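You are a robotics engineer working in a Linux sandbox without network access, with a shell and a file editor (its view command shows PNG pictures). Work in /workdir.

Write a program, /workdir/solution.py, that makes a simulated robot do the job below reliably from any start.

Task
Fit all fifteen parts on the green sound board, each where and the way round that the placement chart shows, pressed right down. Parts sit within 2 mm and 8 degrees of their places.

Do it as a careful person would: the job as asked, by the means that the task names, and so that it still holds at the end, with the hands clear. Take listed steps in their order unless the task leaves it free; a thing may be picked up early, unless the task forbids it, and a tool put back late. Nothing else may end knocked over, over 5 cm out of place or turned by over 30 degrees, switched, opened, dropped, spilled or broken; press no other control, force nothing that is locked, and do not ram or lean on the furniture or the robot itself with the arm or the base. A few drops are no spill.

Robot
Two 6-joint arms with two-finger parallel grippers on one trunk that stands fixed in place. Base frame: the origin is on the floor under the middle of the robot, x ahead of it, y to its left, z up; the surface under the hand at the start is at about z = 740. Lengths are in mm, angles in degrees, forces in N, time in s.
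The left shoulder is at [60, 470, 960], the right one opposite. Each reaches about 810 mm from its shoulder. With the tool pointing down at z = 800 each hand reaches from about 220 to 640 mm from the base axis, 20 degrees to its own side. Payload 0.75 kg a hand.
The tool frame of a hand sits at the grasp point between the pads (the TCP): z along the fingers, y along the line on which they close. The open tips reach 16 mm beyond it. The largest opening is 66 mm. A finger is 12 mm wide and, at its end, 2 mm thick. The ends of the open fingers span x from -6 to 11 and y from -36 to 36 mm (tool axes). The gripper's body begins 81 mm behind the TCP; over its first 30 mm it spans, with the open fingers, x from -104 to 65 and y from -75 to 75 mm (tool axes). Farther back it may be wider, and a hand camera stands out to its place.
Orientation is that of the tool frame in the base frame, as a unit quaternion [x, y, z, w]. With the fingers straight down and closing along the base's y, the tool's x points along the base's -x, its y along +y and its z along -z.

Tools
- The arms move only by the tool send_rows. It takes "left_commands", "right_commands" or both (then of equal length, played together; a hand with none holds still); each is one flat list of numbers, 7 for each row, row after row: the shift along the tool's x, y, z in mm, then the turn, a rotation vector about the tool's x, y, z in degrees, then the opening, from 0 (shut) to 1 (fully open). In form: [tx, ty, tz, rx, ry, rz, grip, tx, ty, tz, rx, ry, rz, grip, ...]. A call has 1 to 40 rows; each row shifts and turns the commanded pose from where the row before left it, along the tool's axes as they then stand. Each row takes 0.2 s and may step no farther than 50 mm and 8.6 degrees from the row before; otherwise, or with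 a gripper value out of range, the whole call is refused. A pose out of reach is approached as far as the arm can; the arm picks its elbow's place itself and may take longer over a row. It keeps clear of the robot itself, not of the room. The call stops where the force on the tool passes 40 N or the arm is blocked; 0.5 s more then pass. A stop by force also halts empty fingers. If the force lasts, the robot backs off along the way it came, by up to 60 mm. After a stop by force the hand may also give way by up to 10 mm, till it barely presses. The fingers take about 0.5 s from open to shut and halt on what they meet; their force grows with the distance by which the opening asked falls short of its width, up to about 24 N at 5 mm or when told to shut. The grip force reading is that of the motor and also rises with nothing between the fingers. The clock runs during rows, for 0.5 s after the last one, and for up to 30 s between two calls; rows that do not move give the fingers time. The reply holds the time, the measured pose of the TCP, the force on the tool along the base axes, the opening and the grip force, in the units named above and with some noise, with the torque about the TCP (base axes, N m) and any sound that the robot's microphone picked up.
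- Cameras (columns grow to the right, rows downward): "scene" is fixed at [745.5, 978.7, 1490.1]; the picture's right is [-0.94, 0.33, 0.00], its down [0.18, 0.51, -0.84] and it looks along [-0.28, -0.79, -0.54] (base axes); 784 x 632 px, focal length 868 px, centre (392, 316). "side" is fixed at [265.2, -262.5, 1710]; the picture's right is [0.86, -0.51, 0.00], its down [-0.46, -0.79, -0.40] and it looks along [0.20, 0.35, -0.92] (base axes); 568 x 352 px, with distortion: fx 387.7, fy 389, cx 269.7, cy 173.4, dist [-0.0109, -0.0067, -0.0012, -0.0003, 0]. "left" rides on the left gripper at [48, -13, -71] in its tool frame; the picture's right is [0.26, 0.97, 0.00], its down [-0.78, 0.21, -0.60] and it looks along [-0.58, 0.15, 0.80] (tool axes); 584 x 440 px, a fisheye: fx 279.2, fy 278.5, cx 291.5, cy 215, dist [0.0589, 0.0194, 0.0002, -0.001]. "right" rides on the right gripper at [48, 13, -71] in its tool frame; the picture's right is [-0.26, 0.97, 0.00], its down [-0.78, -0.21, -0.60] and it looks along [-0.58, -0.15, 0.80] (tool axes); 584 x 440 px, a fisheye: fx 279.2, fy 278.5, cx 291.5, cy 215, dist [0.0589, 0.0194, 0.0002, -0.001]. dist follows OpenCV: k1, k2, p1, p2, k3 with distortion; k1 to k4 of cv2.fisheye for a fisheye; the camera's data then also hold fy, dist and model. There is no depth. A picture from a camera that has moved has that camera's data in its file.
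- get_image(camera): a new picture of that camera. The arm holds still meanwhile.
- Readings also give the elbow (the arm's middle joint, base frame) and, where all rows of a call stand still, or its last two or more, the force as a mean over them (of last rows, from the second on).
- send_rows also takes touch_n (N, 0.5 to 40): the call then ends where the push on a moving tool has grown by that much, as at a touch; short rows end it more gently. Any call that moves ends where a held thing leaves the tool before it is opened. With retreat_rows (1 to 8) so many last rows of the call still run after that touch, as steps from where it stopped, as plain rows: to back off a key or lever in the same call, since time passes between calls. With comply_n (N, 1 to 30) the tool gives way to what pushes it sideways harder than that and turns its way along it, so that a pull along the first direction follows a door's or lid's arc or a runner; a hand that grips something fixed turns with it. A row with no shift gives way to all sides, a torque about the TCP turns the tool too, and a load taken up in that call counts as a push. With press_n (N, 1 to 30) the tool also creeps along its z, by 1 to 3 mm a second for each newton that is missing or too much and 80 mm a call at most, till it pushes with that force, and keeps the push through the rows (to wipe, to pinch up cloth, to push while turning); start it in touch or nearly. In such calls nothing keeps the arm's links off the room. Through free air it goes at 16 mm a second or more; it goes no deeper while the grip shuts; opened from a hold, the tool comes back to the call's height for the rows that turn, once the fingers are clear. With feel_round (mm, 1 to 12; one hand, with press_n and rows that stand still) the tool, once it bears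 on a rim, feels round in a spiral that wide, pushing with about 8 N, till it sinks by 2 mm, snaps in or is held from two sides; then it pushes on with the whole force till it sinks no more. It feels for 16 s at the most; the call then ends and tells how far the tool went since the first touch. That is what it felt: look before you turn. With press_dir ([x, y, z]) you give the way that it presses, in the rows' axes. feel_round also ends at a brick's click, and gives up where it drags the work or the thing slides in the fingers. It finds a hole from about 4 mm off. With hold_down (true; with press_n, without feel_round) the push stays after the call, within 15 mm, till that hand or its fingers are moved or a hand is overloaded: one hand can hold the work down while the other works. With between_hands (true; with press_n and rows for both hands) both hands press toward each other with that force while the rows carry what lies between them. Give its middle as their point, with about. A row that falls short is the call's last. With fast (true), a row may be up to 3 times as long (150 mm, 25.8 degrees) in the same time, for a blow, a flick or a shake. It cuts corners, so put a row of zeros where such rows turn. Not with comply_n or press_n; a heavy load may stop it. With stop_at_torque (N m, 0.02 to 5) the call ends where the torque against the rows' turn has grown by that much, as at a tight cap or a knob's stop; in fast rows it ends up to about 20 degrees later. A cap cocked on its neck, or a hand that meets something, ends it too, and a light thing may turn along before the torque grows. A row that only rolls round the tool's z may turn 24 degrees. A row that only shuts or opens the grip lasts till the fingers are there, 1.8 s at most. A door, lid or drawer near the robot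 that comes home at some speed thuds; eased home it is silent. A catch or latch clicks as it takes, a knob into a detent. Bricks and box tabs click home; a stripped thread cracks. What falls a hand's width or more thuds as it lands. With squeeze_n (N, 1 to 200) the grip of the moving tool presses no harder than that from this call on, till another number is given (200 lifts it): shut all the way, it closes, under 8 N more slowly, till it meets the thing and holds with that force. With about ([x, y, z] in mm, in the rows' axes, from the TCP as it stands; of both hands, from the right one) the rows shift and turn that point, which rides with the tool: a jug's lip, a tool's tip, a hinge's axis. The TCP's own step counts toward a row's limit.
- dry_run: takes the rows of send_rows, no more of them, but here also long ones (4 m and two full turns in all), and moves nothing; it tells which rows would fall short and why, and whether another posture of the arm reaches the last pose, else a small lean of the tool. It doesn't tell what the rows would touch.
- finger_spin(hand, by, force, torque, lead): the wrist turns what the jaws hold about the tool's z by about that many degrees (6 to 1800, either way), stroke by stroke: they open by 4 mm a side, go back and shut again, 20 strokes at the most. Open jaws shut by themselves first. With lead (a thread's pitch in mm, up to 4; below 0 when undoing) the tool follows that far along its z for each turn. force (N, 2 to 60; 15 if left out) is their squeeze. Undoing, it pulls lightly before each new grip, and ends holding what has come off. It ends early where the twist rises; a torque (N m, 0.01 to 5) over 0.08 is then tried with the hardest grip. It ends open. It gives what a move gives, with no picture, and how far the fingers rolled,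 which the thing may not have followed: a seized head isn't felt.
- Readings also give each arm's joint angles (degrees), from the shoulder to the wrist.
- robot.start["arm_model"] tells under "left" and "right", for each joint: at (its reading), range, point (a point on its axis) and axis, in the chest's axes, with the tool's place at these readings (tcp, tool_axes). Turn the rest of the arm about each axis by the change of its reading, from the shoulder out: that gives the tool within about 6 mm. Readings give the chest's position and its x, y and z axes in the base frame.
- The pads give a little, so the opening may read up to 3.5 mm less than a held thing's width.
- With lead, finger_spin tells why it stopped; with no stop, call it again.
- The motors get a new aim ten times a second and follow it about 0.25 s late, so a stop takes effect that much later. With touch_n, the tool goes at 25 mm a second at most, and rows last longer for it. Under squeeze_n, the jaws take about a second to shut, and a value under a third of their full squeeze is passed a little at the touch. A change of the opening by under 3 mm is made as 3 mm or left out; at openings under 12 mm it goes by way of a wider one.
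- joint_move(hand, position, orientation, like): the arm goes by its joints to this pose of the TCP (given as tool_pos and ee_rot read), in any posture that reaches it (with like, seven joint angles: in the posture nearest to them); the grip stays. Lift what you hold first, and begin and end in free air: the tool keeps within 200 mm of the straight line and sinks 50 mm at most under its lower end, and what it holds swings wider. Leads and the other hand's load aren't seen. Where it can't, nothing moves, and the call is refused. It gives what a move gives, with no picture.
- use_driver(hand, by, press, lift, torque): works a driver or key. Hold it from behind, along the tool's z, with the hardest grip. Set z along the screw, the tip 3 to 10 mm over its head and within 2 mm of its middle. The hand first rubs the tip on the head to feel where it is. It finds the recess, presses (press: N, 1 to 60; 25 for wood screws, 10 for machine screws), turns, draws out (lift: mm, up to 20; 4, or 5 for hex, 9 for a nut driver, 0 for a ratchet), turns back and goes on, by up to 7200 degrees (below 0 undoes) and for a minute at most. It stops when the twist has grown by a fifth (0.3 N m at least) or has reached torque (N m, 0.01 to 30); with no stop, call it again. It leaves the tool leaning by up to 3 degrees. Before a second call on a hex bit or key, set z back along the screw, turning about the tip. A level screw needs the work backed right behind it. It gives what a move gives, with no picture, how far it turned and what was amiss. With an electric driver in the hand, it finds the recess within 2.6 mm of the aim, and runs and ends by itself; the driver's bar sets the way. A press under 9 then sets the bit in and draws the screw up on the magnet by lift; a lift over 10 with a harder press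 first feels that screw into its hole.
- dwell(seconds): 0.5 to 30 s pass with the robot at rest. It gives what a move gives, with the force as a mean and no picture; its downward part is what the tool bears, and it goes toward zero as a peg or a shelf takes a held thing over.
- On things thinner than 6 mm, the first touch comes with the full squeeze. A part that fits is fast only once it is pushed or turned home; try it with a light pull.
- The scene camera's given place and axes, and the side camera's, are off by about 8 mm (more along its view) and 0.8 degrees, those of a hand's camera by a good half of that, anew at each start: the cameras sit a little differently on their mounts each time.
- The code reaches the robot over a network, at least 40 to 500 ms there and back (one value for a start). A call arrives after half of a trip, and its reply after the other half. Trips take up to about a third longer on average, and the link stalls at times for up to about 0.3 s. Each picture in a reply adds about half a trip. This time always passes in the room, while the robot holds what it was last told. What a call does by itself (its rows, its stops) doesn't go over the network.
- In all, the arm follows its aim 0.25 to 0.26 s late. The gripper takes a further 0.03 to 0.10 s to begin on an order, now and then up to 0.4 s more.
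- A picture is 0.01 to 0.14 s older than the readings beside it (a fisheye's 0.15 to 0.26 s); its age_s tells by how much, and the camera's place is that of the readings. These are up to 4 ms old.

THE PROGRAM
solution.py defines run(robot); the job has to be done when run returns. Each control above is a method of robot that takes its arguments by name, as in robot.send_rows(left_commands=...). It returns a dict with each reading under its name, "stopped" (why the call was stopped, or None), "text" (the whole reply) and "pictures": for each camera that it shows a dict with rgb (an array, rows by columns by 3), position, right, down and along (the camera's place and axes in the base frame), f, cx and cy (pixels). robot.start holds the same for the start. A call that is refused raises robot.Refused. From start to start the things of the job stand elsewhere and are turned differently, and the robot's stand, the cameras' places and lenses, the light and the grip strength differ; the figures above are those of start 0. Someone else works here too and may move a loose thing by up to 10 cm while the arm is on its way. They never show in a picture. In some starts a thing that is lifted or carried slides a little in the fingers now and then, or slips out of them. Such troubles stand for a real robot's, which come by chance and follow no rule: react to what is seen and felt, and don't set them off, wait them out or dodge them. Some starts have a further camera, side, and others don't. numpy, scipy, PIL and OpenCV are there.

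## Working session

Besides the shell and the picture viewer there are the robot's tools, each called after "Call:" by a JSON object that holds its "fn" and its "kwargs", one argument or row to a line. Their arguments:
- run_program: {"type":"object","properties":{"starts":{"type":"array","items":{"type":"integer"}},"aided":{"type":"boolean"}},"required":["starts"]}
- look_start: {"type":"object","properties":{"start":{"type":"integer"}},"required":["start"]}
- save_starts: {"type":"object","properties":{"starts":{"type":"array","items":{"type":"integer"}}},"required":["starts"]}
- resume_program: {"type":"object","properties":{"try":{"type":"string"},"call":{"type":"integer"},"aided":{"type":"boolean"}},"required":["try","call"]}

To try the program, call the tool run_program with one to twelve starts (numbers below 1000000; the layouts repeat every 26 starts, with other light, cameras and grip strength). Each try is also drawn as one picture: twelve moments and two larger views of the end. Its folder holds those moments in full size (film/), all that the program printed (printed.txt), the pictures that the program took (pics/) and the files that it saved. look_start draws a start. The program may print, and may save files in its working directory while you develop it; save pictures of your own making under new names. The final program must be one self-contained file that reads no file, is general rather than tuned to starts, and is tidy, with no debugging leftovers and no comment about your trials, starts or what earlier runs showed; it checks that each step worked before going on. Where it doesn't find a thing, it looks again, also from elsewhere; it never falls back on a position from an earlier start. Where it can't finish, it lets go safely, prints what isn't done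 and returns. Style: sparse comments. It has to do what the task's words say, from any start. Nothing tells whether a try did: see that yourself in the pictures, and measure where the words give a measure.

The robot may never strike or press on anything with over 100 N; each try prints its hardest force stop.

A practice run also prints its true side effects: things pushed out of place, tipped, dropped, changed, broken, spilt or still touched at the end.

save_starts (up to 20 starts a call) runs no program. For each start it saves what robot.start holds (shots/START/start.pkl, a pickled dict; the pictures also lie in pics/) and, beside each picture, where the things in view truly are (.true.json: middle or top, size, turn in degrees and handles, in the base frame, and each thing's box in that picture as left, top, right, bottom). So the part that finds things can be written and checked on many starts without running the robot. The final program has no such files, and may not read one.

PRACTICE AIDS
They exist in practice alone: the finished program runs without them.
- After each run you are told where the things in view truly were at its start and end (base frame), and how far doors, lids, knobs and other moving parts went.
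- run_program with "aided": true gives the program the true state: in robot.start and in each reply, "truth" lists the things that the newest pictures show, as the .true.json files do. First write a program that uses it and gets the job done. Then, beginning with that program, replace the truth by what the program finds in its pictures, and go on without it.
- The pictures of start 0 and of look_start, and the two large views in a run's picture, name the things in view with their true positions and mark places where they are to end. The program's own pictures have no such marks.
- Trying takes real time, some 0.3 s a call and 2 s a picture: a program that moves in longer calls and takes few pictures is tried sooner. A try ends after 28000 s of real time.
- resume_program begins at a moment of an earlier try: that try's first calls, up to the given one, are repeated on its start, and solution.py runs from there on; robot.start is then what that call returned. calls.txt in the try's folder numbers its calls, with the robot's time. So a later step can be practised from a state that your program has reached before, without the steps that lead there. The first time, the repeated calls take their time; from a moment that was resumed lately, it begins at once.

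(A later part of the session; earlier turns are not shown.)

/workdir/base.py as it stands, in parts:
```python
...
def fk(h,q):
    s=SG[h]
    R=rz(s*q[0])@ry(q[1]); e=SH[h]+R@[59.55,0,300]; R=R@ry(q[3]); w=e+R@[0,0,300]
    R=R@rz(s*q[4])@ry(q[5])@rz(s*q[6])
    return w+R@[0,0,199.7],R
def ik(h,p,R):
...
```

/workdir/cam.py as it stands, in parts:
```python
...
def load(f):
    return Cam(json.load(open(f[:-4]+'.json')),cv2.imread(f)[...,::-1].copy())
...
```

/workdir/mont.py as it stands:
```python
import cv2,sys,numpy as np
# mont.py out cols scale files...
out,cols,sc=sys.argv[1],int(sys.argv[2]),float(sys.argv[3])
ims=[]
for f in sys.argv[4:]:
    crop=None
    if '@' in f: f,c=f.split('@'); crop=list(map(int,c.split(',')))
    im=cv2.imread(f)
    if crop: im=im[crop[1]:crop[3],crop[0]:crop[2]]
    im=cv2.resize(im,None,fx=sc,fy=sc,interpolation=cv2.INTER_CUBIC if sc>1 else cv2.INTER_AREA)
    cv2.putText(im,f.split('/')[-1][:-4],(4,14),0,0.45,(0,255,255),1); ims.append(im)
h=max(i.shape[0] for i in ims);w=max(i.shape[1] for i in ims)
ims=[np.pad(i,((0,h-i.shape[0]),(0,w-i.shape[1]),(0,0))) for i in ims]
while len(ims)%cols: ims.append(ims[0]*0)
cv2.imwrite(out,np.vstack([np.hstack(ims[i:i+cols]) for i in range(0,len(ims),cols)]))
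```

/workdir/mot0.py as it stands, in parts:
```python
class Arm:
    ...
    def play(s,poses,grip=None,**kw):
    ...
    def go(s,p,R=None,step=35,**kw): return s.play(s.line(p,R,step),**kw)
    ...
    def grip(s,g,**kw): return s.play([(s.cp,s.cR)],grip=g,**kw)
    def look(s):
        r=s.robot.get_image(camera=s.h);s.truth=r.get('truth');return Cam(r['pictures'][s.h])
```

```bash
cd /workdir; cd runs/015_start0; tail -2 calls.txt; python ../../mont.py /tmp/m.png 3 0.9 $(ls pics/*right.png | tail -n +2 | sed -n '1,4p;7p;9p')
```

```text
37 35.5 s send_rows
38 35.6 s get_image
```

View /tmp/m.png

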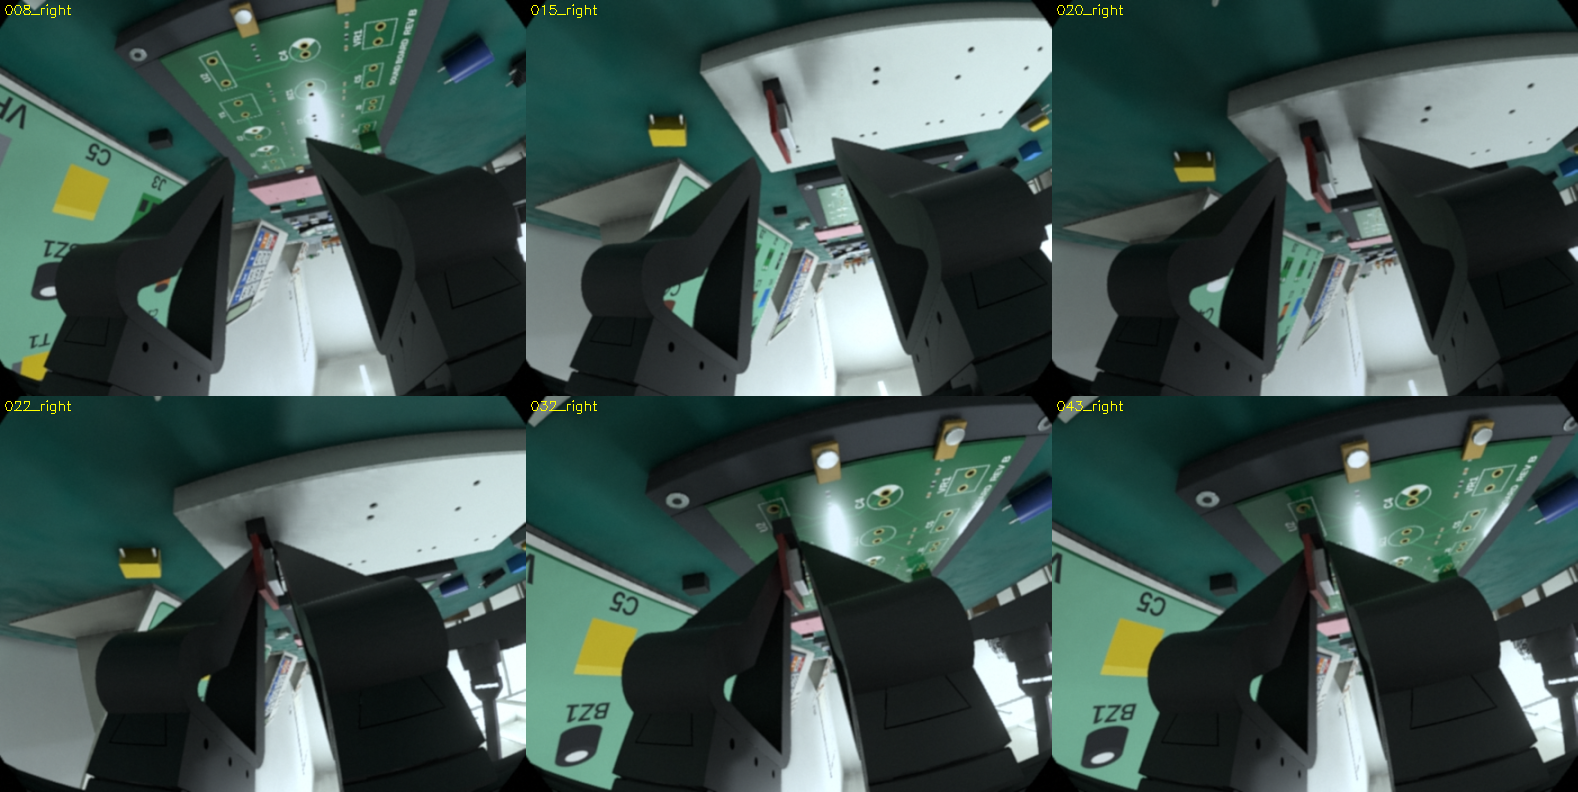

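```bash
cd /workdir; cat > e10.py <<'E'
O=np.array([0,-.45,0,.1,-.55,0,.1]);W=np.array([.15,.85,0,.3,.3,.28,.35])
def run(robot):
    np.set_printoptions(precision=1,suppress=True,linewidth=200)
    A=Arm(robot,'right');h='right';A.g=0
    A.cp=np.array([560.12, -81.23, 784.17]);A.cR=Rot.from_rotvec(np.array([-1945.46,1903.7,569.04])/1000).as_matrix()
    R=A.R.copy();o=O.copy();log=[]
    def mv(p,n=1):
        t=ik(h,p,R);q=ik(h,A.p,A.R)
        s=np.clip((t-q)/.06,-1,1)
        c=t+o+W*s;c0=ik(h,A.cp,A.cR)
        A.play([fk(h,c0+(c-c0)*(k+1)/n) for k in range(n)])
        q1=ik(h,A.p,A.R)
        if free:
            m=np.abs(q1-q)>.1
            o[m]+=.2*((c-q1)-W*np.sign(q1-q)-o)[m]
    def T():
        A.look();t=[t for t in (A.truth or []) if t['name']=='voice module'][0];return t['centre'],t['yaw'],t['tilt']
    rng=np.random.default_rng(1);zt=772.4
    for k in range(22):
        xy=np.array([558.8,-83.1])+rng.uniform(-1.3,1.3,2)
        free=False;mv(np.r_[A.p[:2],zt+6],2)
        free=True;mv(np.r_[xy,zt+3.5]);mv(np.r_[xy,zt+2]);tr=[A.p.copy()]
        free=False
        for z in (.7,-.7,-2,-3.5):
            mv(np.r_[xy,zt+z]);tr.append(A.p.copy())
        tr=np.array(tr)-[558.8,-83.1,zt]
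        print(k,xy-[558.8,-83.1],*tr,A.f,T() if k%4==0 or tr[-1,2]<-2 else '')
        log.append(tr)
    print(o);pickle.dump(log,open('log.pkl','wb'))
E
cat base.py cam.py <(tail -n +2 board0.py) mot0.py e10.py > solution.py
```

```text
(no output)
```

Call:
{"fn": "resume_program", "kwargs": {
  "try": "015_start0",
  "call": 38,
  "aided": true
}}

```text
start 0: the program ran to its end; ended at 165 s after 160 calls; force stops 0; side effects: sb u2 is still touched; picture: runs/016_start0/film.png
truly, at the start (base frame, mm): buzzer middle [490.0, 264.0, 749.0], turned -2.0 degrees; power jack middle [636.0, -32.0, 745.0], turned 77.0 degrees; relay middle [332.0, -81.0, 748.0], turned 80.0 degrees; terminal block middle [557.0, 265.0, 746.0], turned 180.0 degrees; terminal block middle [473.0, 27.0, 758.0], turned -168.0 degrees; film capacitor middle [650.0, -228.0, 744.0], turned 150.0 degrees; choke coil middle [400.0, -265.0, 747.0], turned 159.0 degrees; volume control middle [622.0, 41.0, 747.0], turned -57.0 degrees; audio transformer middle [397.0, -166.0, 749.0], turned 146.0 degrees; small capacitor middle [606.0, 288.0, 746.0], turned 165.0 degrees; small capacitor middle [588.0, -306.0, 746.0], turned 51.0 degrees; voice module middle [588.0, -235.0, 762.0], turned -90.0 degrees; large capacitor middle [377.0, 263.0, 749.0], turned 170.0 degrees; large capacitor middle [410.0, -49.0, 749.0], turned -45.0 degrees; amplifier module middle [340.0, -32.0, 747.0], turned -64.0 degrees; minus key middle [456.0, 400.0, 755.0], turned -109.0 degrees
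truly, at the end (base frame, mm): buzzer middle [490.0, 264.0, 749.0], turned -2.0 degrees; power jack middle [636.0, -32.0, 745.0], turned 77.0 degrees; relay middle [332.0, -81.0, 748.0], turned 80.0 degrees; terminal block middle [557.0, 265.0, 746.0], turned 180.0 degrees; terminal block middle [473.0, 27.0, 758.0], turned -168.0 degrees; film capacitor middle [650.0, -228.0, 744.0], turned 150.0 degrees; choke coil middle [400.0, -265.0, 747.0], turned 159.0 degrees; volume control middle [622.0, 41.0, 747.0], turned -57.0 degrees; audio transformer middle [397.0, -166.0, 749.0], turned 146.0 degrees; small capacitor middle [606.0, 288.0, 746.0], turned 165.0 degrees; small capacitor middle [588.0, -306.0, 746.0], turned 51.0 degrees; voice module middle [563.0, -89.0, 771.0], turned -91.0 degrees; large capacitor middle [377.0, 263.0, 749.0], turned 170.0 degrees; large capacitor middle [410.0, -49.0, 749.0], turned -45.0 degrees; amplifier module middle [340.0, -32.0, 747.0], turned -64.0 degrees; white parts tray middle [516.0, -210.0, 746.0], turned -91.0 degrees
[0.  1.8 1.3] [0.4 1.3 0.1] [ 0.5  1.2 -0.4] [-6.2 -4.1  5.6] 
2 [-0.5 -0.2] [-1.2  0.6  2.8] [ 0.6 -0.9  0.3] [ 0.7 -0.7  0. ] [0.7 0.2 0.3] [ 0.4  1.4 -0.9] [3.9 0.5 5.9] 
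3 [ 0.9 -0.2] [0.7 0.6 0. ] [ 0.6 -0.8 -0.3] [1.3 0.4 0.8] [ 0.9  0.8 -0.4] [ 0.9  1.1 -1.3] [-5.9 -3.4  3.8] 
4 [ 0.1 -1.2] [-0.2 -1.4  2. ] [ 0.2 -0.7  2.2] [ 0.8 -0.7  0.1] [ 0.6 -0.7  0.1] [ 0.5  0.1 -1. ] [-1.3 -1.2  5.4] ([563.0, -88.0, 770.0], -91.0, 2)
5 [0.7 0.1] [-0.6  0.6  1.1] [-1.3  0.5  0.2] [ 3.9 -1.8 -0.4] [ 3.5 -1.1 -0.8] [ 2.4 -1.1 -0.5] [-7.3 -5.1  4.4] 
6 [-0.4  0.7] [-0.5  0.   3. ] [-0.8  1.1  0.6] [0.5 1.2 0.5] [0.7 2.1 0.2] [0.4 0.8 0. ] [-0.7 -0.8  3.4] 
7 [-0.5 -0.1] [0.6 0.6 2.1] [0.7 0.5 2.3] [0.8 1.5 2.7] [0.6 1.3 0.1] [ 0.4  1.5 -0.3] [-2.9 -2.1  4.1] 
8 [-1.  -0.3] [0.3 0.6 2.6] [-1.1 -0.6  2.2] [-0.1  0.2  2.4] [ 0.  -0.9  0.9] [ 0.4 -0.9  0.2] [-6.3 -4.1  1.3] ([562.0, -89.0, 771.0], -91.0, 2)
9 [-0.8 -0.6] [-1.  -2.2  1.4] [-1.3 -2.3 -0.3] [0.8 0.  0.5] [ 0.  -0.7 -1. ] [ 0.5 -0.6 -1.1] [-6.6 -3.9  4.1] 
10 [ 0.7 -0.6] [ 2.  -0.3  3.5] [0.9 0.4 1.6] [0.9 0.1 1.3] [1.2 0.3 0.6] [1.1 0.4 0.1] [-1.1 -1.4  6.7] 
11 [-0.   1.2] [-1.7  1.6  2.1] [-0.5  1.7  1.8] [0.7 2.1 1.7] [0.7 2.1 1.7] [0.8 2.2 1.6] [-8.1 -5.7 10.9] 
12 [1.2 0.6] [1.2 1.3 2.1] [1.2 0.  1.8] [1.1 0.1 1.9] [1.3 0.7 1. ] [1.7 0.9 0.6] [-1.8 -3.4  9.3] ([564.0, -87.0, 770.0], -90.0, 6)
13 [ 0.1 -0.6] [ 1.  -0.6  1.8] [ 0.9 -1.1  1.8] [ 1.2 -0.6  1.7] [ 0.9 -0.2  1.3] [ 1.   0.7 -0.1] [-3.  -2.8  5.9] 
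14 [-0.9  1.2] [-0.7  1.4  1.5] [-1.   1.8  2. ] [-0.3  2.4  1.9] [-0.3  2.1  1.6] [-0.1  2.   1.6] [-11.2  -6.7   6. ] 
15 [ 0. -1.] [0.2 0.2 3.1] [ 0.8 -1.   1.6] [ 1.1 -0.8  1.7] [ 1.  -1.   1.6] [ 1.1 -0.9  1.6] [-0.5 -2.3 11. ] 
16 [0.3 0.7] [0.7 1.4 2.2] [1.1 0.5 1.4] [1.1 0.3 0.8] [ 0.8  0.6 -1. ] [ 0.9  0.7 -1. ] [-1.3 -0.5  6.2] ([563.0, -87.0, 768.0], -90.0, 4)
17 [0.3 1.1] [0.7 0.5 2.1] [0.8 0.1 1.1] [1.1 0.6 0.4] [1.1 0.6 0.3] [ 1.1  1.  -0.2] [-9.6 -5.9  7.4] 
18 [-1.2  0.1] [-3.2 -0.1  1.8] [-3.7  0.   1.8] [-3.1  0.3  1.8] [-1.   1.5  1.8] [-1.2  1.4  1.9] [-6.6 -3.7  4.7] 
19 [-0.1 -1.1] [-1.  -0.9  1.7] [-0.9 -1.7  1.9] [ 0.1 -1.7  1.7] [ 0.3 -1.5  1.7] [ 1.2 -0.7  1.7] [-11.6  -8.2   9.5] 
20 [0.4 0.9] [ 2.2 -0.5  2.2] [0.8 0.4 2.4] [0.9 0.  2.5] [1.  0.8 1.3] [0.9 1.1 0.6] [-3.9 -3.   4.5] ([563.0, -87.0, 770.0], -90.0, 4)
21 [ 0.2 -0.6] [ 0.  -0.8  1.9] [ 0.1 -0.8  1.9] [ 1.  -1.   1.8] [ 1.  -1.   1.8] [ 1.2 -1.   1.7] [-8.9 -5.7  7.3] 
[-0.  -0.9  0.   0.5 -0.6 -0.1  0. ]
```

```bash
cd /workdir; head -3 runs/016_start0/printed.txt; cat > e11.py <<'E'
O=np.array([0,-.55,0,.15,-.55,0,.1]);W=np.array([.15,.85,0,.3,.3,.28,.35])
def run(robot):
    np.set_printoptions(precision=1,suppress=True,linewidth=200)
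    A=Arm(robot,'right');h='right';A.g=0
    A.cp=np.array([560.12, -81.23, 784.17]);A.cR=Rot.from_rotvec(np.array([-1945.46,1903.7,569.04])/1000).as_matrix()
    R=A.R.copy();o=O.copy();log=[]
    def mv(p,n=1):
        t=ik(h,p,R);q=ik(h,A.p,A.R)
        s=np.clip((t-q)/.06,-1,1)
        c=t+o+W*s;c0=ik(h,A.cp,A.cR)
        A.play([fk(h,c0+(c-c0)*(k+1)/n) for k in range(n)])
    def T():
        A.look();t=[t for t in (A.truth or []) if t['name']=='voice module'][0];return t['centre'],t['yaw'],t['tilt']
    def snd(): return [l for l in A.r['text'].split('\n') if not l.startswith(('left','right','chest','time'))]
    c=np.array([559.5,-82.5,774.1])
    for z in (6,3,1.5,0,-1.5): mv(c+[0,0,z]);print(z,A.p-c,A.f)
    print(T())
    for k in range(14):
        A.go(A.cp+[0,0,-2.5]);print(A.cp-c,A.p-c,A.f,A.r['right_moment'],snd(),T() if k%2 else '')
    for k in range(16):
        A.go(A.cp+[0,0,5]);print(A.cp-c,A.p-c,A.f,A.r['right_moment'],snd(),T() if k%2 else '')
        if A.r['stopped']:break
E
cat base.py cam.py <(tail -n +2 board0.py) mot0.py e11.py > solution.py
```

```text
0 [0.  1.2] [-1.4  0.5  0.1] [0.3 2.3 1.8] [0.6 2.  0.6] [0.7 2.  0.7] [ 1.4  2.  -0.6] [ 4.5  2.2 -0.3] ([563.0, -86.0, 771.0], -91.0, 1)
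1 [-0.9  1.2] [-1.3  0.6  0.3] [-0.7  0.5  1. ] [0.  1.8 1.3] [0.4 1.3 0.1] [ 0.5  1.2 -0.4] [-6.2 -4.1  5.6] 
2 [-0.5 -0.2] [-1.2  0.6  2.8] [ 0.6 -0.9  0.3] [ 0.7 -0.7  0. ] [0.7 0.2 0.3] [ 0.4  1.4 -0.9] [3.9 0.5 5.9] 
```

Call:
{"fn": "resume_program", "kwargs": {
  "try": "015_start0",
  "call": 38,
  "aided": true
}}

```text
start 0: the program ran to its end; ended at 65 s after 51 calls; force stops 0; side effects: sb u2 is still touched; picture: runs/017_start0/film.png
truly, at the start (base frame, mm): buzzer middle [490.0, 264.0, 749.0], turned -2.0 degrees; power jack middle [636.0, -32.0, 745.0], turned 77.0 degrees; relay middle [332.0, -81.0, 748.0], turned 80.0 degrees; terminal block middle [557.0, 265.0, 746.0], turned 180.0 degrees; terminal block middle [473.0, 27.0, 758.0], turned -168.0 degrees; film capacitor middle [650.0, -228.0, 744.0], turned 150.0 degrees; choke coil middle [400.0, -265.0, 747.0], turned 159.0 degrees; volume control middle [622.0, 41.0, 747.0], turned -57.0 degrees; audio transformer middle [397.0, -166.0, 749.0], turned 146.0 degrees; small capacitor middle [606.0, 288.0, 746.0], turned 165.0 degrees; small capacitor middle [588.0, -306.0, 746.0], turned 51.0 degrees; voice module middle [588.0, -235.0, 762.0], turned -90.0 degrees; large capacitor middle [377.0, 263.0, 749.0], turned 170.0 degrees; large capacitor middle [410.0, -49.0, 749.0], turned -45.0 degrees; amplifier module middle [340.0, -32.0, 747.0], turned -64.0 degrees; minus key middle [456.0, 400.0, 755.0], turned -109.0 degrees
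truly, at the end (base frame, mm): buzzer middle [490.0, 264.0, 749.0], turned -2.0 degrees; power jack middle [636.0, -32.0, 745.0], turned 77.0 degrees; relay middle [332.0, -81.0, 748.0], turned 80.0 degrees; terminal block middle [557.0, 265.0, 746.0], turned 180.0 degrees; terminal block middle [473.0, 27.0, 758.0], turned -168.0 degrees; film capacitor middle [650.0, -228.0, 744.0], turned 150.0 degrees; choke coil middle [400.0, -265.0, 747.0], turned 159.0 degrees; volume control middle [622.0, 41.0, 747.0], turned -57.0 degrees; audio transformer middle [397.0, -166.0, 749.0], turned 146.0 degrees; small capacitor middle [606.0, 288.0, 746.0], turned 165.0 degrees; small capacitor middle [588.0, -306.0, 746.0], turned 51.0 degrees; voice module middle [561.0, -88.0, 811.0], turned -90.0 degrees; large capacitor middle [377.0, 263.0, 749.0], turned 170.0 degrees; large capacitor middle [410.0, -49.0, 749.0], turned -45.0 degrees; amplifier module middle [340.0, -32.0, 747.0], turned -64.0 degrees; white parts tray middle [516.0, -210.0, 746.0], turned -91.0 degrees
 [] 
[3.5 0.5 0.9] [ 2.   1.8 -1.9] [0.9 0.9 0.3] [-0.11, 0.09, 0.11] [] ([564.0, -86.0, 771.0], -90.0, 1)
[ 3.5  0.5 -1.6] [ 2.2  1.9 -1.9] [-5.5 -2.6  1.6] [-0.12, 0.08, 0.06] [] 
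[ 3.5  0.5 -4.1] [ 3.4  3.4 -1.1] [2.1 0.2 1.5] [-0.11, 0.08, 0.07] [] ([566.0, -84.0, 772.0], -90.0, 1)
[ 3.5  0.5 -6.6] [ 3.3  3.2 -2.2] [-3.4 -2.3  2.7] [-0.11, 0.07, 0.08] [] 
[ 3.5  0.5 -9.1] [ 3.5  3.3 -2.2] [-7.5 -3.9  5.8] [-0.17, 0.09, 0.09] [] ([566.0, -84.0, 771.0], -90.0, 1)
[  3.5   0.5 -11.6] [ 4.5  4.3 -2.1] [-2.8 -1.9  6.4] [-0.17, 0.08, 0.04] [] 
[  3.5   0.5 -14.1] [ 5.   4.7 -2.4] [-6.1 -5.   7.1] [-0.21, 0.07, 0.02] [] ([568.0, -83.0, 771.0], -91.0, 1)
[  3.5   0.5 -16.6] [ 5.9  5.2 -2.3] [-6.4 -3.7  8.7] [-0.25, 0.08, 0.04] [] 
[  3.5   0.5 -19.1] [ 6.4  5.6 -2.5] [-9.8 -6.1 12.8] [-0.17, 0.13, 0.04] [] ([569.0, -82.0, 771.0], -91.0, 1)
[  3.5   0.5 -21.6] [ 6.9  6.1 -2.5] [-9.1 -5.6 13.9] [-0.14, 0.16, 0.02] [] 
[  3.5   0.5 -24.1] [ 8.3  6.7 -2.6] [-10.1  -5.6  14.7] [-0.13, 0.09, 0.05] [] ([571.0, -81.0, 771.0], -91.0, 1)
[  3.5   0.5 -19.1] [ 8.2  6.8 -2.6] [-3.8 -2.1 12.1] [-0.02, -0.03, -0.1] [] 
[  3.5   0.5 -14.1] [ 8.1  6.8 -2.6] [1.3 1.2 7.7] [0.19, -0.08, -0.13] [] ([571.0, -81.0, 771.0], -91.0, 1)
[ 3.5  0.5 -9.1] [ 7.5  6.4 -2.7] [8.9 5.3 3.8] [0.22, -0.13, -0.05] [] 
[ 3.5  0.5 -4.1] [ 6.2  5.  -2.5] [8.9 4.6 1.8] [0.18, -0.12, -0.09] [] ([569.0, -83.0, 771.0], -91.0, 1)
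[3.5 0.5 0.9] [ 5.   3.9 -2.7] [7.4 5.2 0.4] [0.13, -0.13, -0.07] [] 
[3.5 0.5 5.9] [ 3.3  2.3 -2.7] [11.3  6.9 -1.5] [0.12, -0.07, -0.11] [] ([566.0, -85.0, 771.0], -91.0, 2)
[ 3.5  0.5 10.9] [ 0.   1.9 -1.6] [ 8.4  5.3 -3.9] [0.07, -0.09, -0.11] [] 
[ 3.5  0.5 15.9] [-0.6  0.  -1.3] [ 5.6  2.6 -4.5] [0.11, -0.09, -0.08] [] ([562.0, -88.0, 772.0], -91.0, 5)
[ 3.5  0.5 20.9] [0.1 0.  4.3] [ 9.3  5.1 -5.1] [0.11, -0.07, -0.11] [] 
[ 3.5  0.5 25.9] [-0.3  0.   8.7] [ 7.   4.4 -4.7] [0.11, -0.1, -0.09] [] ([562.0, -87.0, 782.0], -91.0, 5)
[ 3.5  0.5 30.9] [-1.2 -0.2 12.6] [ 4.   2.6 -4.4] [0.08, -0.12, -0.05] [] 
[ 3.5  0.5 35.9] [-1.2 -0.2 17.3] [ 3.4  1.5 -3.4] [0.11, -0.08, -0.06] [] ([561.0, -88.0, 791.0], -91.0, 5)
[ 3.5  0.5 40.9] [-1.2 -0.1 22.1] [ 2.7  0.9 -3.6] [0.1, -0.1, -0.07] [] 
[ 3.5  0.5 45.9] [-1.2 -0.6 26.9] [ 0.9  1.7 -4. ] [0.12, -0.07, -0.09] [] ([561.0, -88.0, 801.0], -91.0, 5)
[ 3.5  0.5 50.9] [-0.9 -0.2 33. ] [ 2.6  1.4 -4.1] [0.1, -0.06, -0.1] [] 
[ 3.5  0.5 55.9] [-1.1 -0.4 36.6] [ 1.4  1.8 -2.9] [0.09, -0.08, -0.07] [] ([561.0, -88.0, 811.0], -90.0, 5)
```

```bash
cd /workdir; cat runs/017_start0/printed.txt
```

```text
6 [-1.3 -1.5  3.9] [-4.  -2.6 -1.1]
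3 [-0.2 -1.   1.5] [-6.  -3.1  2.5]
1.5 [-0.9 -0.7  0. ] [-9.4 -6.   2.2]
0 [ 0.3  0.6 -1.7] [-11.5  -6.2   3.6]
-1.5 [-0.2  0.7 -2.6] [13.4  7.1 -3.1]
([563.0, -87.0, 770.0], -90.0, 2)
[3.5 0.5 8.4] [ 0.   0.8 -2.3] [ 3.4  1.6 -2. ] [-0.01, 0.02, 0.0] [] 
[3.5 0.5 5.9] [ 0.1  0.9 -2.1] [ 1.  1. -1.] [-0.07, 0.09, 0.04] [] ([563.0, -87.0, 771.0], -90.0, 2)
[3.5 0.5 3.4] [ 1.1  1.5 -1.6] [ 4.4  2.1 -1.1] [-0.11, 0.07, 0.1] [] 
[3.5 0.5 0.9] [ 2.   1.8 -1.9] [0.9 0.9 0.3] [-0.11, 0.09, 0.11] [] ([564.0, -86.0, 771.0], -90.0, 1)
[ 3.5  0.5 -1.6] [ 2.2  1.9 -1.9] [-5.5 -2.6  1.6] [-0.12, 0.08, 0.06] [] 
[ 3.5  0.5 -4.1] [ 3.4  3.4 -1.1] [2.1 0.2 1.5] [-0.11, 0.08, 0.07] [] ([566.0, -84.0, 772.0], -90.0, 1)
[ 3.5  0.5 -6.6] [ 3.3  3.2 -2.2] [-3.4 -2.3  2.7] [-0.11, 0.07, 0.08] [] 
[ 3.5  0.5 -9.1] [ 3.5  3.3 -2.2] [-7.5 -3.9  5.8] [-0.17, 0.09, 0.09] [] ([566.0, -84.0, 771.0], -90.0, 1)
[  3.5   0.5 -11.6] [ 4.5  4.3 -2.1] [-2.8 -1.9  6.4] [-0.17, 0.08, 0.04] [] 
[  3.5   0.5 -14.1] [ 5.   4.7 -2.4] [-6.1 -5.   7.1] [-0.21, 0.07, 0.02] [] ([568.0, -83.0, 771.0], -91.0, 1)
[  3.5   0.5 -16.6] [ 5.9  5.2 -2.3] [-6.4 -3.7  8.7] [-0.25, 0.08, 0.04] [] 
[  3.5   0.5 -19.1] [ 6.4  5.6 -2.5] [-9.8 -6.1 12.8] [-0.17, 0.13, 0.04] [] ([569.0, -82.0, 771.0], -91.0, 1)
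[  3.5   0.5 -21.6] [ 6.9  6.1 -2.5] [-9.1 -5.6 13.9] [-0.14, 0.16, 0.02] [] 
[  3.5   0.5 -24.1] [ 8.3  6.7 -2.6] [-10.1  -5.6  14.7] [-0.13, 0.09, 0.05] [] ([571.0, -81.0, 771.0], -91.0, 1)
[  3.5   0.5 -19.1] [ 8.2  6.8 -2.6] [-3.8 -2.1 12.1] [-0.02, -0.03, -0.1] [] 
[  3.5   0.5 -14.1] [ 8.1  6.8 -2.6] [1.3 1.2 7.7] [0.19, -0.08, -0.13] [] ([571.0, -81.0, 771.0], -91.0, 1)
[ 3.5  0.5 -9.1] [ 7.5  6.4 -2.7] [8.9 5.3 3.8] [0.22, -0.13, -0.05] [] 
[ 3.5  0.5 -4.1] [ 6.2  5.  -2.5] [8.9 4.6 1.8] [0.18, -0.12, -0.09] [] ([569.0, -83.0, 771.0], -91.0, 1)
[3.5 0.5 0.9] [ 5.   3.9 -2.7] [7.4 5.2 0.4] [0.13, -0.13, -0.07] [] 
[3.5 0.5 5.9] [ 3.3  2.3 -2.7] [11.3  6.9 -1.5] [0.12, -0.07, -0.11] [] ([566.0, -85.0, 771.0], -91.0, 2)
[ 3.5  0.5 10.9] [ 0.   1.9 -1.6] [ 8.4  5.3 -3.9] [0.07, -0.09, -0.11] [] 
[ 3.5  0.5 15.9] [-0.6  0.  -1.3] [ 5.6  2.6 -4.5] [0.11, -0.09, -0.08] [] ([562.0, -88.0, 772.0], -91.0, 5)
[ 3.5  0.5 20.9] [0.1 0.  4.3] [ 9.3  5.1 -5.1] [0.11, -0.07, -0.11] [] 
[ 3.5  0.5 25.9] [-0.3  0.   8.7] [ 7.   4.4 -4.7] [0.11, -0.1, -0.09] [] ([562.0, -87.0, 782.0], -91.0, 5)
[ 3.5  0.5 30.9] [-1.2 -0.2 12.6] [ 4.   2.6 -4.4] [0.08, -0.12, -0.05] [] 
[ 3.5  0.5 35.9] [-1.2 -0.2 17.3] [ 3.4  1.5 -3.4] [0.11, -0.08, -0.06] [] ([561.0, -88.0, 791.0], -91.0, 5)
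[ 3.5  0.5 40.9] [-1.2 -0.1 22.1] [ 2.7  0.9 -3.6] [0.1, -0.1, -0.07] [] 
[ 3.5  0.5 45.9] [-1.2 -0.6 26.9] [ 0.9  1.7 -4. ] [0.12, -0.07, -0.09] [] ([561.0, -88.0, 801.0], -91.0, 5)
[ 3.5  0.5 50.9] [-0.9 -0.2 33. ] [ 2.6  1.4 -4.1] [0.1, -0.06, -0.1] [] 
[ 3.5  0.5 55.9] [-1.1 -0.4 36.6] [ 1.4  1.8 -2.9] [0.09, -0.08, -0.07] [] ([561.0, -88.0, 811.0], -90.0, 5)
```

```bash
cd /workdir; cat > /tmp/a.py <<'E'
import sys; sys.path.insert(0,'/workdir')
from base import *
np.set_printoptions(precision=2,suppress=True,linewidth=200,sign=' ',floatmode='fixed')
i=[0,1,3,4,5,6]
def jac(h,q):
    p,R=fk(h,q);J=[]
    for k in i:
        d=q.copy();d[k]+=1e-3;p1,R1=fk(h,d);J.append(np.r_[(p1-p)/np.radians(1e-3)/1000,Rot.from_matrix(R1@R.T).as_rotvec()/np.radians(1e-3)])
    return np.array(J).T
for run in ('013','014'):
    L=pickle.load(open(f'runs/{run}_start0/log.pkl','rb'))
    E=[];T=[]
    for e in L:
        c=ik('right',e['cp'],e['cR']);q=ik('right',e['p'],e['R'])
        E.append((c-q)[i]);T.append(-jac('right',q).T@np.r_[e['f'],e['m']])
    E=np.array(E);T=np.array(T)
    for j in range(6):
        a=np.polyfit(E[:,j],T[:,j],1);print(run,j,'kp Nm/rad %.0f'%np.degrees(a[0]),'tau0 %.2f'%a[1],'res %.2f'%np.std(T[:,j]-np.polyval(a,E[:,j])),'r %.2f'%np.corrcoef(E[:,j],T[:,j])[0,1],'tau range',np.percentile(T[:,j],[3,97]))
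E
python /tmp/a.py
```

```text
013 0 kp Nm/rad 160 tau0 0.35 res 0.40 r 0.49 tau range [-0.72  0.87]
013 1 kp Nm/rad 33 tau0 0.28 res 0.42 r 0.32 tau range [-0.58  1.08]
013 2 kp Nm/rad 89 tau0 -0.42 res 0.57 r 0.58 tau range [-1.68  1.34]
013 3 kp Nm/rad -9 tau0 -0.11 res 0.10 r -0.26 tau range [-0.23  0.20]
013 4 kp Nm/rad -14 tau0 -0.14 res 0.42 r -0.11 tau range [-1.10  0.69]
013 5 kp Nm/rad -2 tau0 -0.01 res 0.03 r -0.28 tau range [-0.07  0.05]
014 0 kp Nm/rad 44 tau0 0.12 res 0.48 r 0.13 tau range [-0.76  1.04]
014 1 kp Nm/rad 96 tau0 0.25 res 0.43 r 0.86 tau range [-1.85  1.58]
014 2 kp Nm/rad 107 tau0 -0.25 res 0.68 r 0.47 tau range [-1.38  1.19]
014 3 kp Nm/rad 1 tau0 0.02 res 0.13 r 0.03 tau range [-0.26  0.24]
014 4 kp Nm/rad 23 tau0 -0.11 res 0.45 r 0.21 tau range [-1.10  0.86]
014 5 kp Nm/rad -1 tau0 -0.02 res 0.04 r -0.13 tau range [-0.09  0.05]
```

```bash
cd /workdir; cat > e12.py <<'E'
O=np.array([0,-.5,0,.15,-.55,0,.1]);W=np.array([.15,.85,0,.3,.3,.28,.35])
KP=np.array([43,265,1,227,30,37,10.])
def jac(h,q):
    p,R=fk(h,q);J=[]
    for k in range(7):
        d=q.copy();d[k]+=1e-3;p1,R1=fk(h,d);J.append((p1-p)/np.radians(1e-3)/1000*(k!=2))
    return np.array(J).T
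def run(robot):
    np.set_printoptions(precision=1,suppress=True,linewidth=200)
    A=Arm(robot,'right');h='right';A.g=0
    A.cp=np.array([560.12, -81.23, 784.17]);A.cR=Rot.from_rotvec(np.array([-1945.46,1903.7,569.04])/1000).as_matrix()
    R=A.R.copy();o=O.copy();log=[]
    def send(c,n=1):
        c0=ik(h,A.cp,A.cR);A.play([fk(h,c0+(c-c0)*(k+1)/n) for k in range(n)])
        log.append((c,ik(h,A.p,A.R),A.f,A.r['right_moment']));pickle.dump(log,open('log.pkl','wb'))
    def mv(p):
        t=ik(h,p,R);q=ik(h,A.p,A.R);send(t+o+W*np.clip((t-q)/.06,-1,1))
    def T():
        A.look();t=[t for t in (A.truth or []) if t['name']=='voice module'][0];return t['centre'],t['yaw'],t['tilt']
    def snd(): return [l for l in A.r['text'].split('\n') if not l.startswith(('left','right','chest','time'))]
    c=np.array([558.9,-82.8,772.4])
    for z in (6,4,3,2,1,0,-1,-2): mv(c+[0,0,z]);print(z,A.p-c,A.f)
    print(T())
    e=np.zeros(3)
    for k,F in enumerate([1,2,3,4,6,8,10,12,14,16,18,20,22,24,16,8,0]):
        e[:2]+=.7*(c-A.p)[:2]
        t=ik(h,np.r_[c[:2],A.p[2]]+e,R)
        send(t+o+[0,.85,0,0,0,0,0]+np.degrees(jac(h,t).T@[0,0,-F]/KP))
        print(F,A.cp-c,A.p-c,A.f,snd(),T() if k%2 else '')
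    A.grip(.25);print(T())
E
cat base.py cam.py <(tail -n +2 board0.py) mot0.py e12.py > solution.py
```

```text
(no output)
```

Call:
{"fn": "resume_program", "kwargs": {
  "try": "015_start0",
  "call": 38,
  "aided": true
}}

```text
start 0: the program ran to its end; ended at 58 s after 36 calls; force stops 0; side effects: none; picture: runs/018_start0/film.png
truly, at the start (base frame, mm): buzzer middle [490.0, 264.0, 749.0], turned -2.0 degrees; power jack middle [636.0, -32.0, 745.0], turned 77.0 degrees; relay middle [332.0, -81.0, 748.0], turned 80.0 degrees; terminal block middle [557.0, 265.0, 746.0], turned 180.0 degrees; terminal block middle [473.0, 27.0, 758.0], turned -168.0 degrees; film capacitor middle [650.0, -228.0, 744.0], turned 150.0 degrees; choke coil middle [400.0, -265.0, 747.0], turned 159.0 degrees; volume control middle [622.0, 41.0, 747.0], turned -57.0 degrees; audio transformer middle [397.0, -166.0, 749.0], turned 146.0 degrees; small capacitor middle [606.0, 288.0, 746.0], turned 165.0 degrees; small capacitor middle [588.0, -306.0, 746.0], turned 51.0 degrees; voice module middle [588.0, -235.0, 762.0], turned -90.0 degrees; large capacitor middle [377.0, 263.0, 749.0], turned 170.0 degrees; large capacitor middle [410.0, -49.0, 749.0], turned -45.0 degrees; amplifier module middle [340.0, -32.0, 747.0], turned -64.0 degrees; minus key middle [456.0, 400.0, 755.0], turned -109.0 degrees
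truly, at the end (base frame, mm): buzzer middle [490.0, 264.0, 749.0], turned -2.0 degrees; power jack middle [636.0, -32.0, 745.0], turned 77.0 degrees; relay middle [332.0, -81.0, 748.0], turned 80.0 degrees; terminal block middle [557.0, 265.0, 746.0], turned 180.0 degrees; terminal block middle [473.0, 27.0, 758.0], turned -168.0 degrees; film capacitor middle [650.0, -228.0, 744.0], turned 150.0 degrees; choke coil middle [400.0, -265.0, 747.0], turned 159.0 degrees; volume control middle [622.0, 41.0, 747.0], turned -57.0 degrees; audio transformer middle [397.0, -166.0, 749.0], turned 146.0 degrees; small capacitor middle [606.0, 288.0, 746.0], turned 165.0 degrees; small capacitor middle [588.0, -306.0, 746.0], turned 51.0 degrees; voice module middle [562.0, -88.0, 764.0], turned -90.0 degrees; large capacitor middle [377.0, 263.0, 749.0], turned 170.0 degrees; large capacitor middle [410.0, -49.0, 749.0], turned -45.0 degrees; amplifier module middle [340.0, -32.0, 747.0], turned -64.0 degrees; white parts tray middle [516.0, -210.0, 746.0], turned -91.0 degrees
6 [-1.8 -1.9  3.2] [ 1.6  0.5 -3.7]
4 [0.2 0.2 2.4] [-6.8 -3.4  2.1]
3 [-0.8 -1.2  3.8] [ 2.7  0.7 -2.2]
2 [0.4 0.6 3.3] [0.1 0.2 2.3]
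1 [ 0.3 -0.5  0.5] [-8.4 -4.5  2.7]
0 [0.4 0.2 0.7] [ 5.4  2.6 -2.7]
-1 [0.8 0.9 0.8] [ 3.8  2.7 -0.9]
-2 [ 0.3  0.8 -0.6] [-5.5 -3.5  5. ]
([562.0, -87.0, 770.0], -91.0, 2)
1 [-2.1 -3.7 -8.3] [ 0.3  0.5 -0.7] [-5.1 -2.2  4.6] [] 
2 [ -3.   -5.  -10.6] [ 0.2  0.  -1.4] [6.8 4.1 5.7] [] ([562.0, -88.0, 770.0], -90.0, 2)
3 [ -3.8  -5.9 -13.5] [ 0.2 -0.2 -1.8] [7.6 4.6 6.6] [] 
4 [ -4.7  -6.6 -16.1] [ 0.2 -0.4 -2.2] [-1.8 -0.9  7.4] [] ([562.0, -88.0, 768.0], -90.0, 1)
6 [ -6.3  -8.1 -20.8] [ 0.1 -0.4 -2.6] [2.1 2.4 8.7] [] 
8 [ -7.8  -9.7 -25.5] [-0.3 -0.5 -3.3] [5.7 4.  9.2] [] ([562.0, -88.0, 767.0], -90.0, 1)
10 [ -9.1 -11.2 -30.5] [-0.2 -0.7 -6.8] [ 4.5  3.7 10.5] ['heard: snap'] 
12 [-10.6 -12.6 -38.3] [-0.1 -0.8 -6.9] [ 4.4  2.6 16.2] [] ([562.0, -88.0, 764.0], -90.0, 1)
14 [-12.1 -14.  -42.7] [-0.1 -0.8 -6.8] [ 2.2  2.2 20.1] [] 
16 [-13.6 -15.3 -46.9] [ 0.2 -0.7 -6.8] [-5.3 -4.3 21.3] [] ([562.0, -88.0, 764.0], -90.0, 1)
18 [-15.4 -16.8 -51.1] [ 0.1 -0.9 -6.8] [ 3.   1.7 24.7] [] 
20 [-17.1 -18.2 -55.3] [ 0.2 -0.8 -6.7] [-5.6 -2.7 25. ] [] ([562.0, -88.0, 764.0], -90.0, 2)
22 [-18.9 -19.6 -59.4] [ 0.2 -0.9 -6.7] [-3.8 -1.6 28.8] [] 
24 [-20.7 -21.  -63.6] [ 0.3 -0.8 -6.7] [-7.3 -4.7 31.4] [] ([562.0, -88.0, 764.0], -90.0, 2)
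16 [-14.3 -12.6 -46.9] [ 0.5 -0.8 -7. ] [-8.9 -5.4 23.3] [] 
8 [ -8.4  -4.4 -30.1] [ 1.1 -0.5 -7.2] [-10.9  -8.2  18.3] [] ([562.0, -88.0, 764.0], -90.0, 2)
0 [ -3.4   3.2 -12.7] [ 1.  -0.3 -7.5] [-3.5 -4.7 10.2] [] 
([562.0, -88.0, 764.0], -90.0, 1)
```

```bash
cd /workdir
cat tab.py | head -30; python - <<'E'
import json,glob
for s in range(26):
    th={}
    for f in sorted(glob.glob(f'/workdir/shots/{s}/pics/*.true.json')):
        for t in json.load(open(f))['things']: th[(t['name'],tuple(t['centre']))]=t
    print(s,[(k[0][:11],k[1][:2],t['yaw']) for k,t in th.items() if any(w in k[0] for w in('voice','board','tray','chart','holder'))])
E
```

```text
import json,sys,glob,collections
import numpy as np
allp=collections.defaultdict(list)
for s in range(28):
    th={}
    for f in sorted(glob.glob(f'shots/{s}/pics/*.true.json')):
        d=json.load(open(f))
        for t in d['things']:
            k=(t['name'],tuple(t.get('centre',t.get('top',[]))))
            th[k]=t
    for k in th: allp[k[0]].append((s,th[k]))
for n in allp:
    print(n, allp[n][0][1]['size'])
    print('   ', '; '.join(f"{s}:{int(t['centre'][0])},{int(t['centre'][1])},{int(t['centre'][2])} y{int(t['yaw'])} t{t['tilt']}" for s,t in allp[n]))
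0 [('voice modul', (588.0, -235.0), -90.0)]
1 [('voice modul', (588.0, -335.0), -90.0), ('white parts', (522.0, -310.0), -90.0)]
2 [('voice modul', (639.0, -218.0), -90.0), ('pink parts ', (522.0, 170.0), -90.0)]
3 [('voice modul', (595.0, -234.0), -91.0), ('white parts', (529.0, -208.0), -91.0)]
4 [('voice modul', (588.0, -335.0), -90.0), ('white parts', (522.0, -310.0), -90.0)]
5 [('voice modul', (638.0, -285.0), -90.0)]
6 [('voice modul', (588.0, -335.0), -90.0), ('white parts', (522.0, -310.0), -90.0)]
7 [('voice modul', (627.0, -320.0), -85.0), ('pink parts ', (522.0, 70.0), -90.0)]
8 [('voice modul', (515.0, -250.0), -102.0), ('pink parts ', (550.0, 165.0), -103.0)]
9 [('voice modul', (638.0, -335.0), -90.0), ('pink parts ', (572.0, 70.0), -90.0)]
10 [('voice modul', (592.0, -253.0), -91.0), ('white parts', (527.0, -227.0), -91.0)]
11 [('voice modul', (628.0, -383.0), -103.0), ('white parts', (570.0, -344.0), -103.0)]
12 [('voice modul', (597.0, -226.0), -88.0), ('pink parts ', (522.0, 170.0), -90.0)]
13 [('voice modul', (606.0, -239.0), -91.0)]
14 [('voice modul', (638.0, -235.0), -90.0), ('pink parts ', (572.0, 170.0), -90.0)]
15 [('voice modul', (593.0, -228.0), -93.0), ('white parts', (528.0, -200.0), -93.0)]
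16 [('voice modul', (588.0, -235.0), -90.0)]
17 [('voice modul', (588.0, -335.0), -90.0), ('pink parts ', (522.0, 70.0), -90.0)]
18 [('voice modul', (588.0, -235.0), -90.0), ('white parts', (522.0, -210.0), -90.0)]
19 [('voice modul', (588.0, -335.0), -90.0)]
20 [('voice modul', (588.0, -335.0), -90.0), ('white parts', (522.0, -310.0), -90.0)]
21 [('voice modul', (588.0, -235.0), -90.0), ('pink parts ', (542.0, 188.0), -89.0)]
22 [('voice modul', (588.0, -435.0), -90.0)]
23 [('voice modul', (588.0, -235.0), -90.0), ('pink parts ', (522.0, 170.0), -90.0)]
24 [('voice modul', (603.0, -357.0), -84.0)]
25 [('voice modul', (588.0, -235.0), -90.0), ('white parts', (522.0, -210.0), -90.0)]
```

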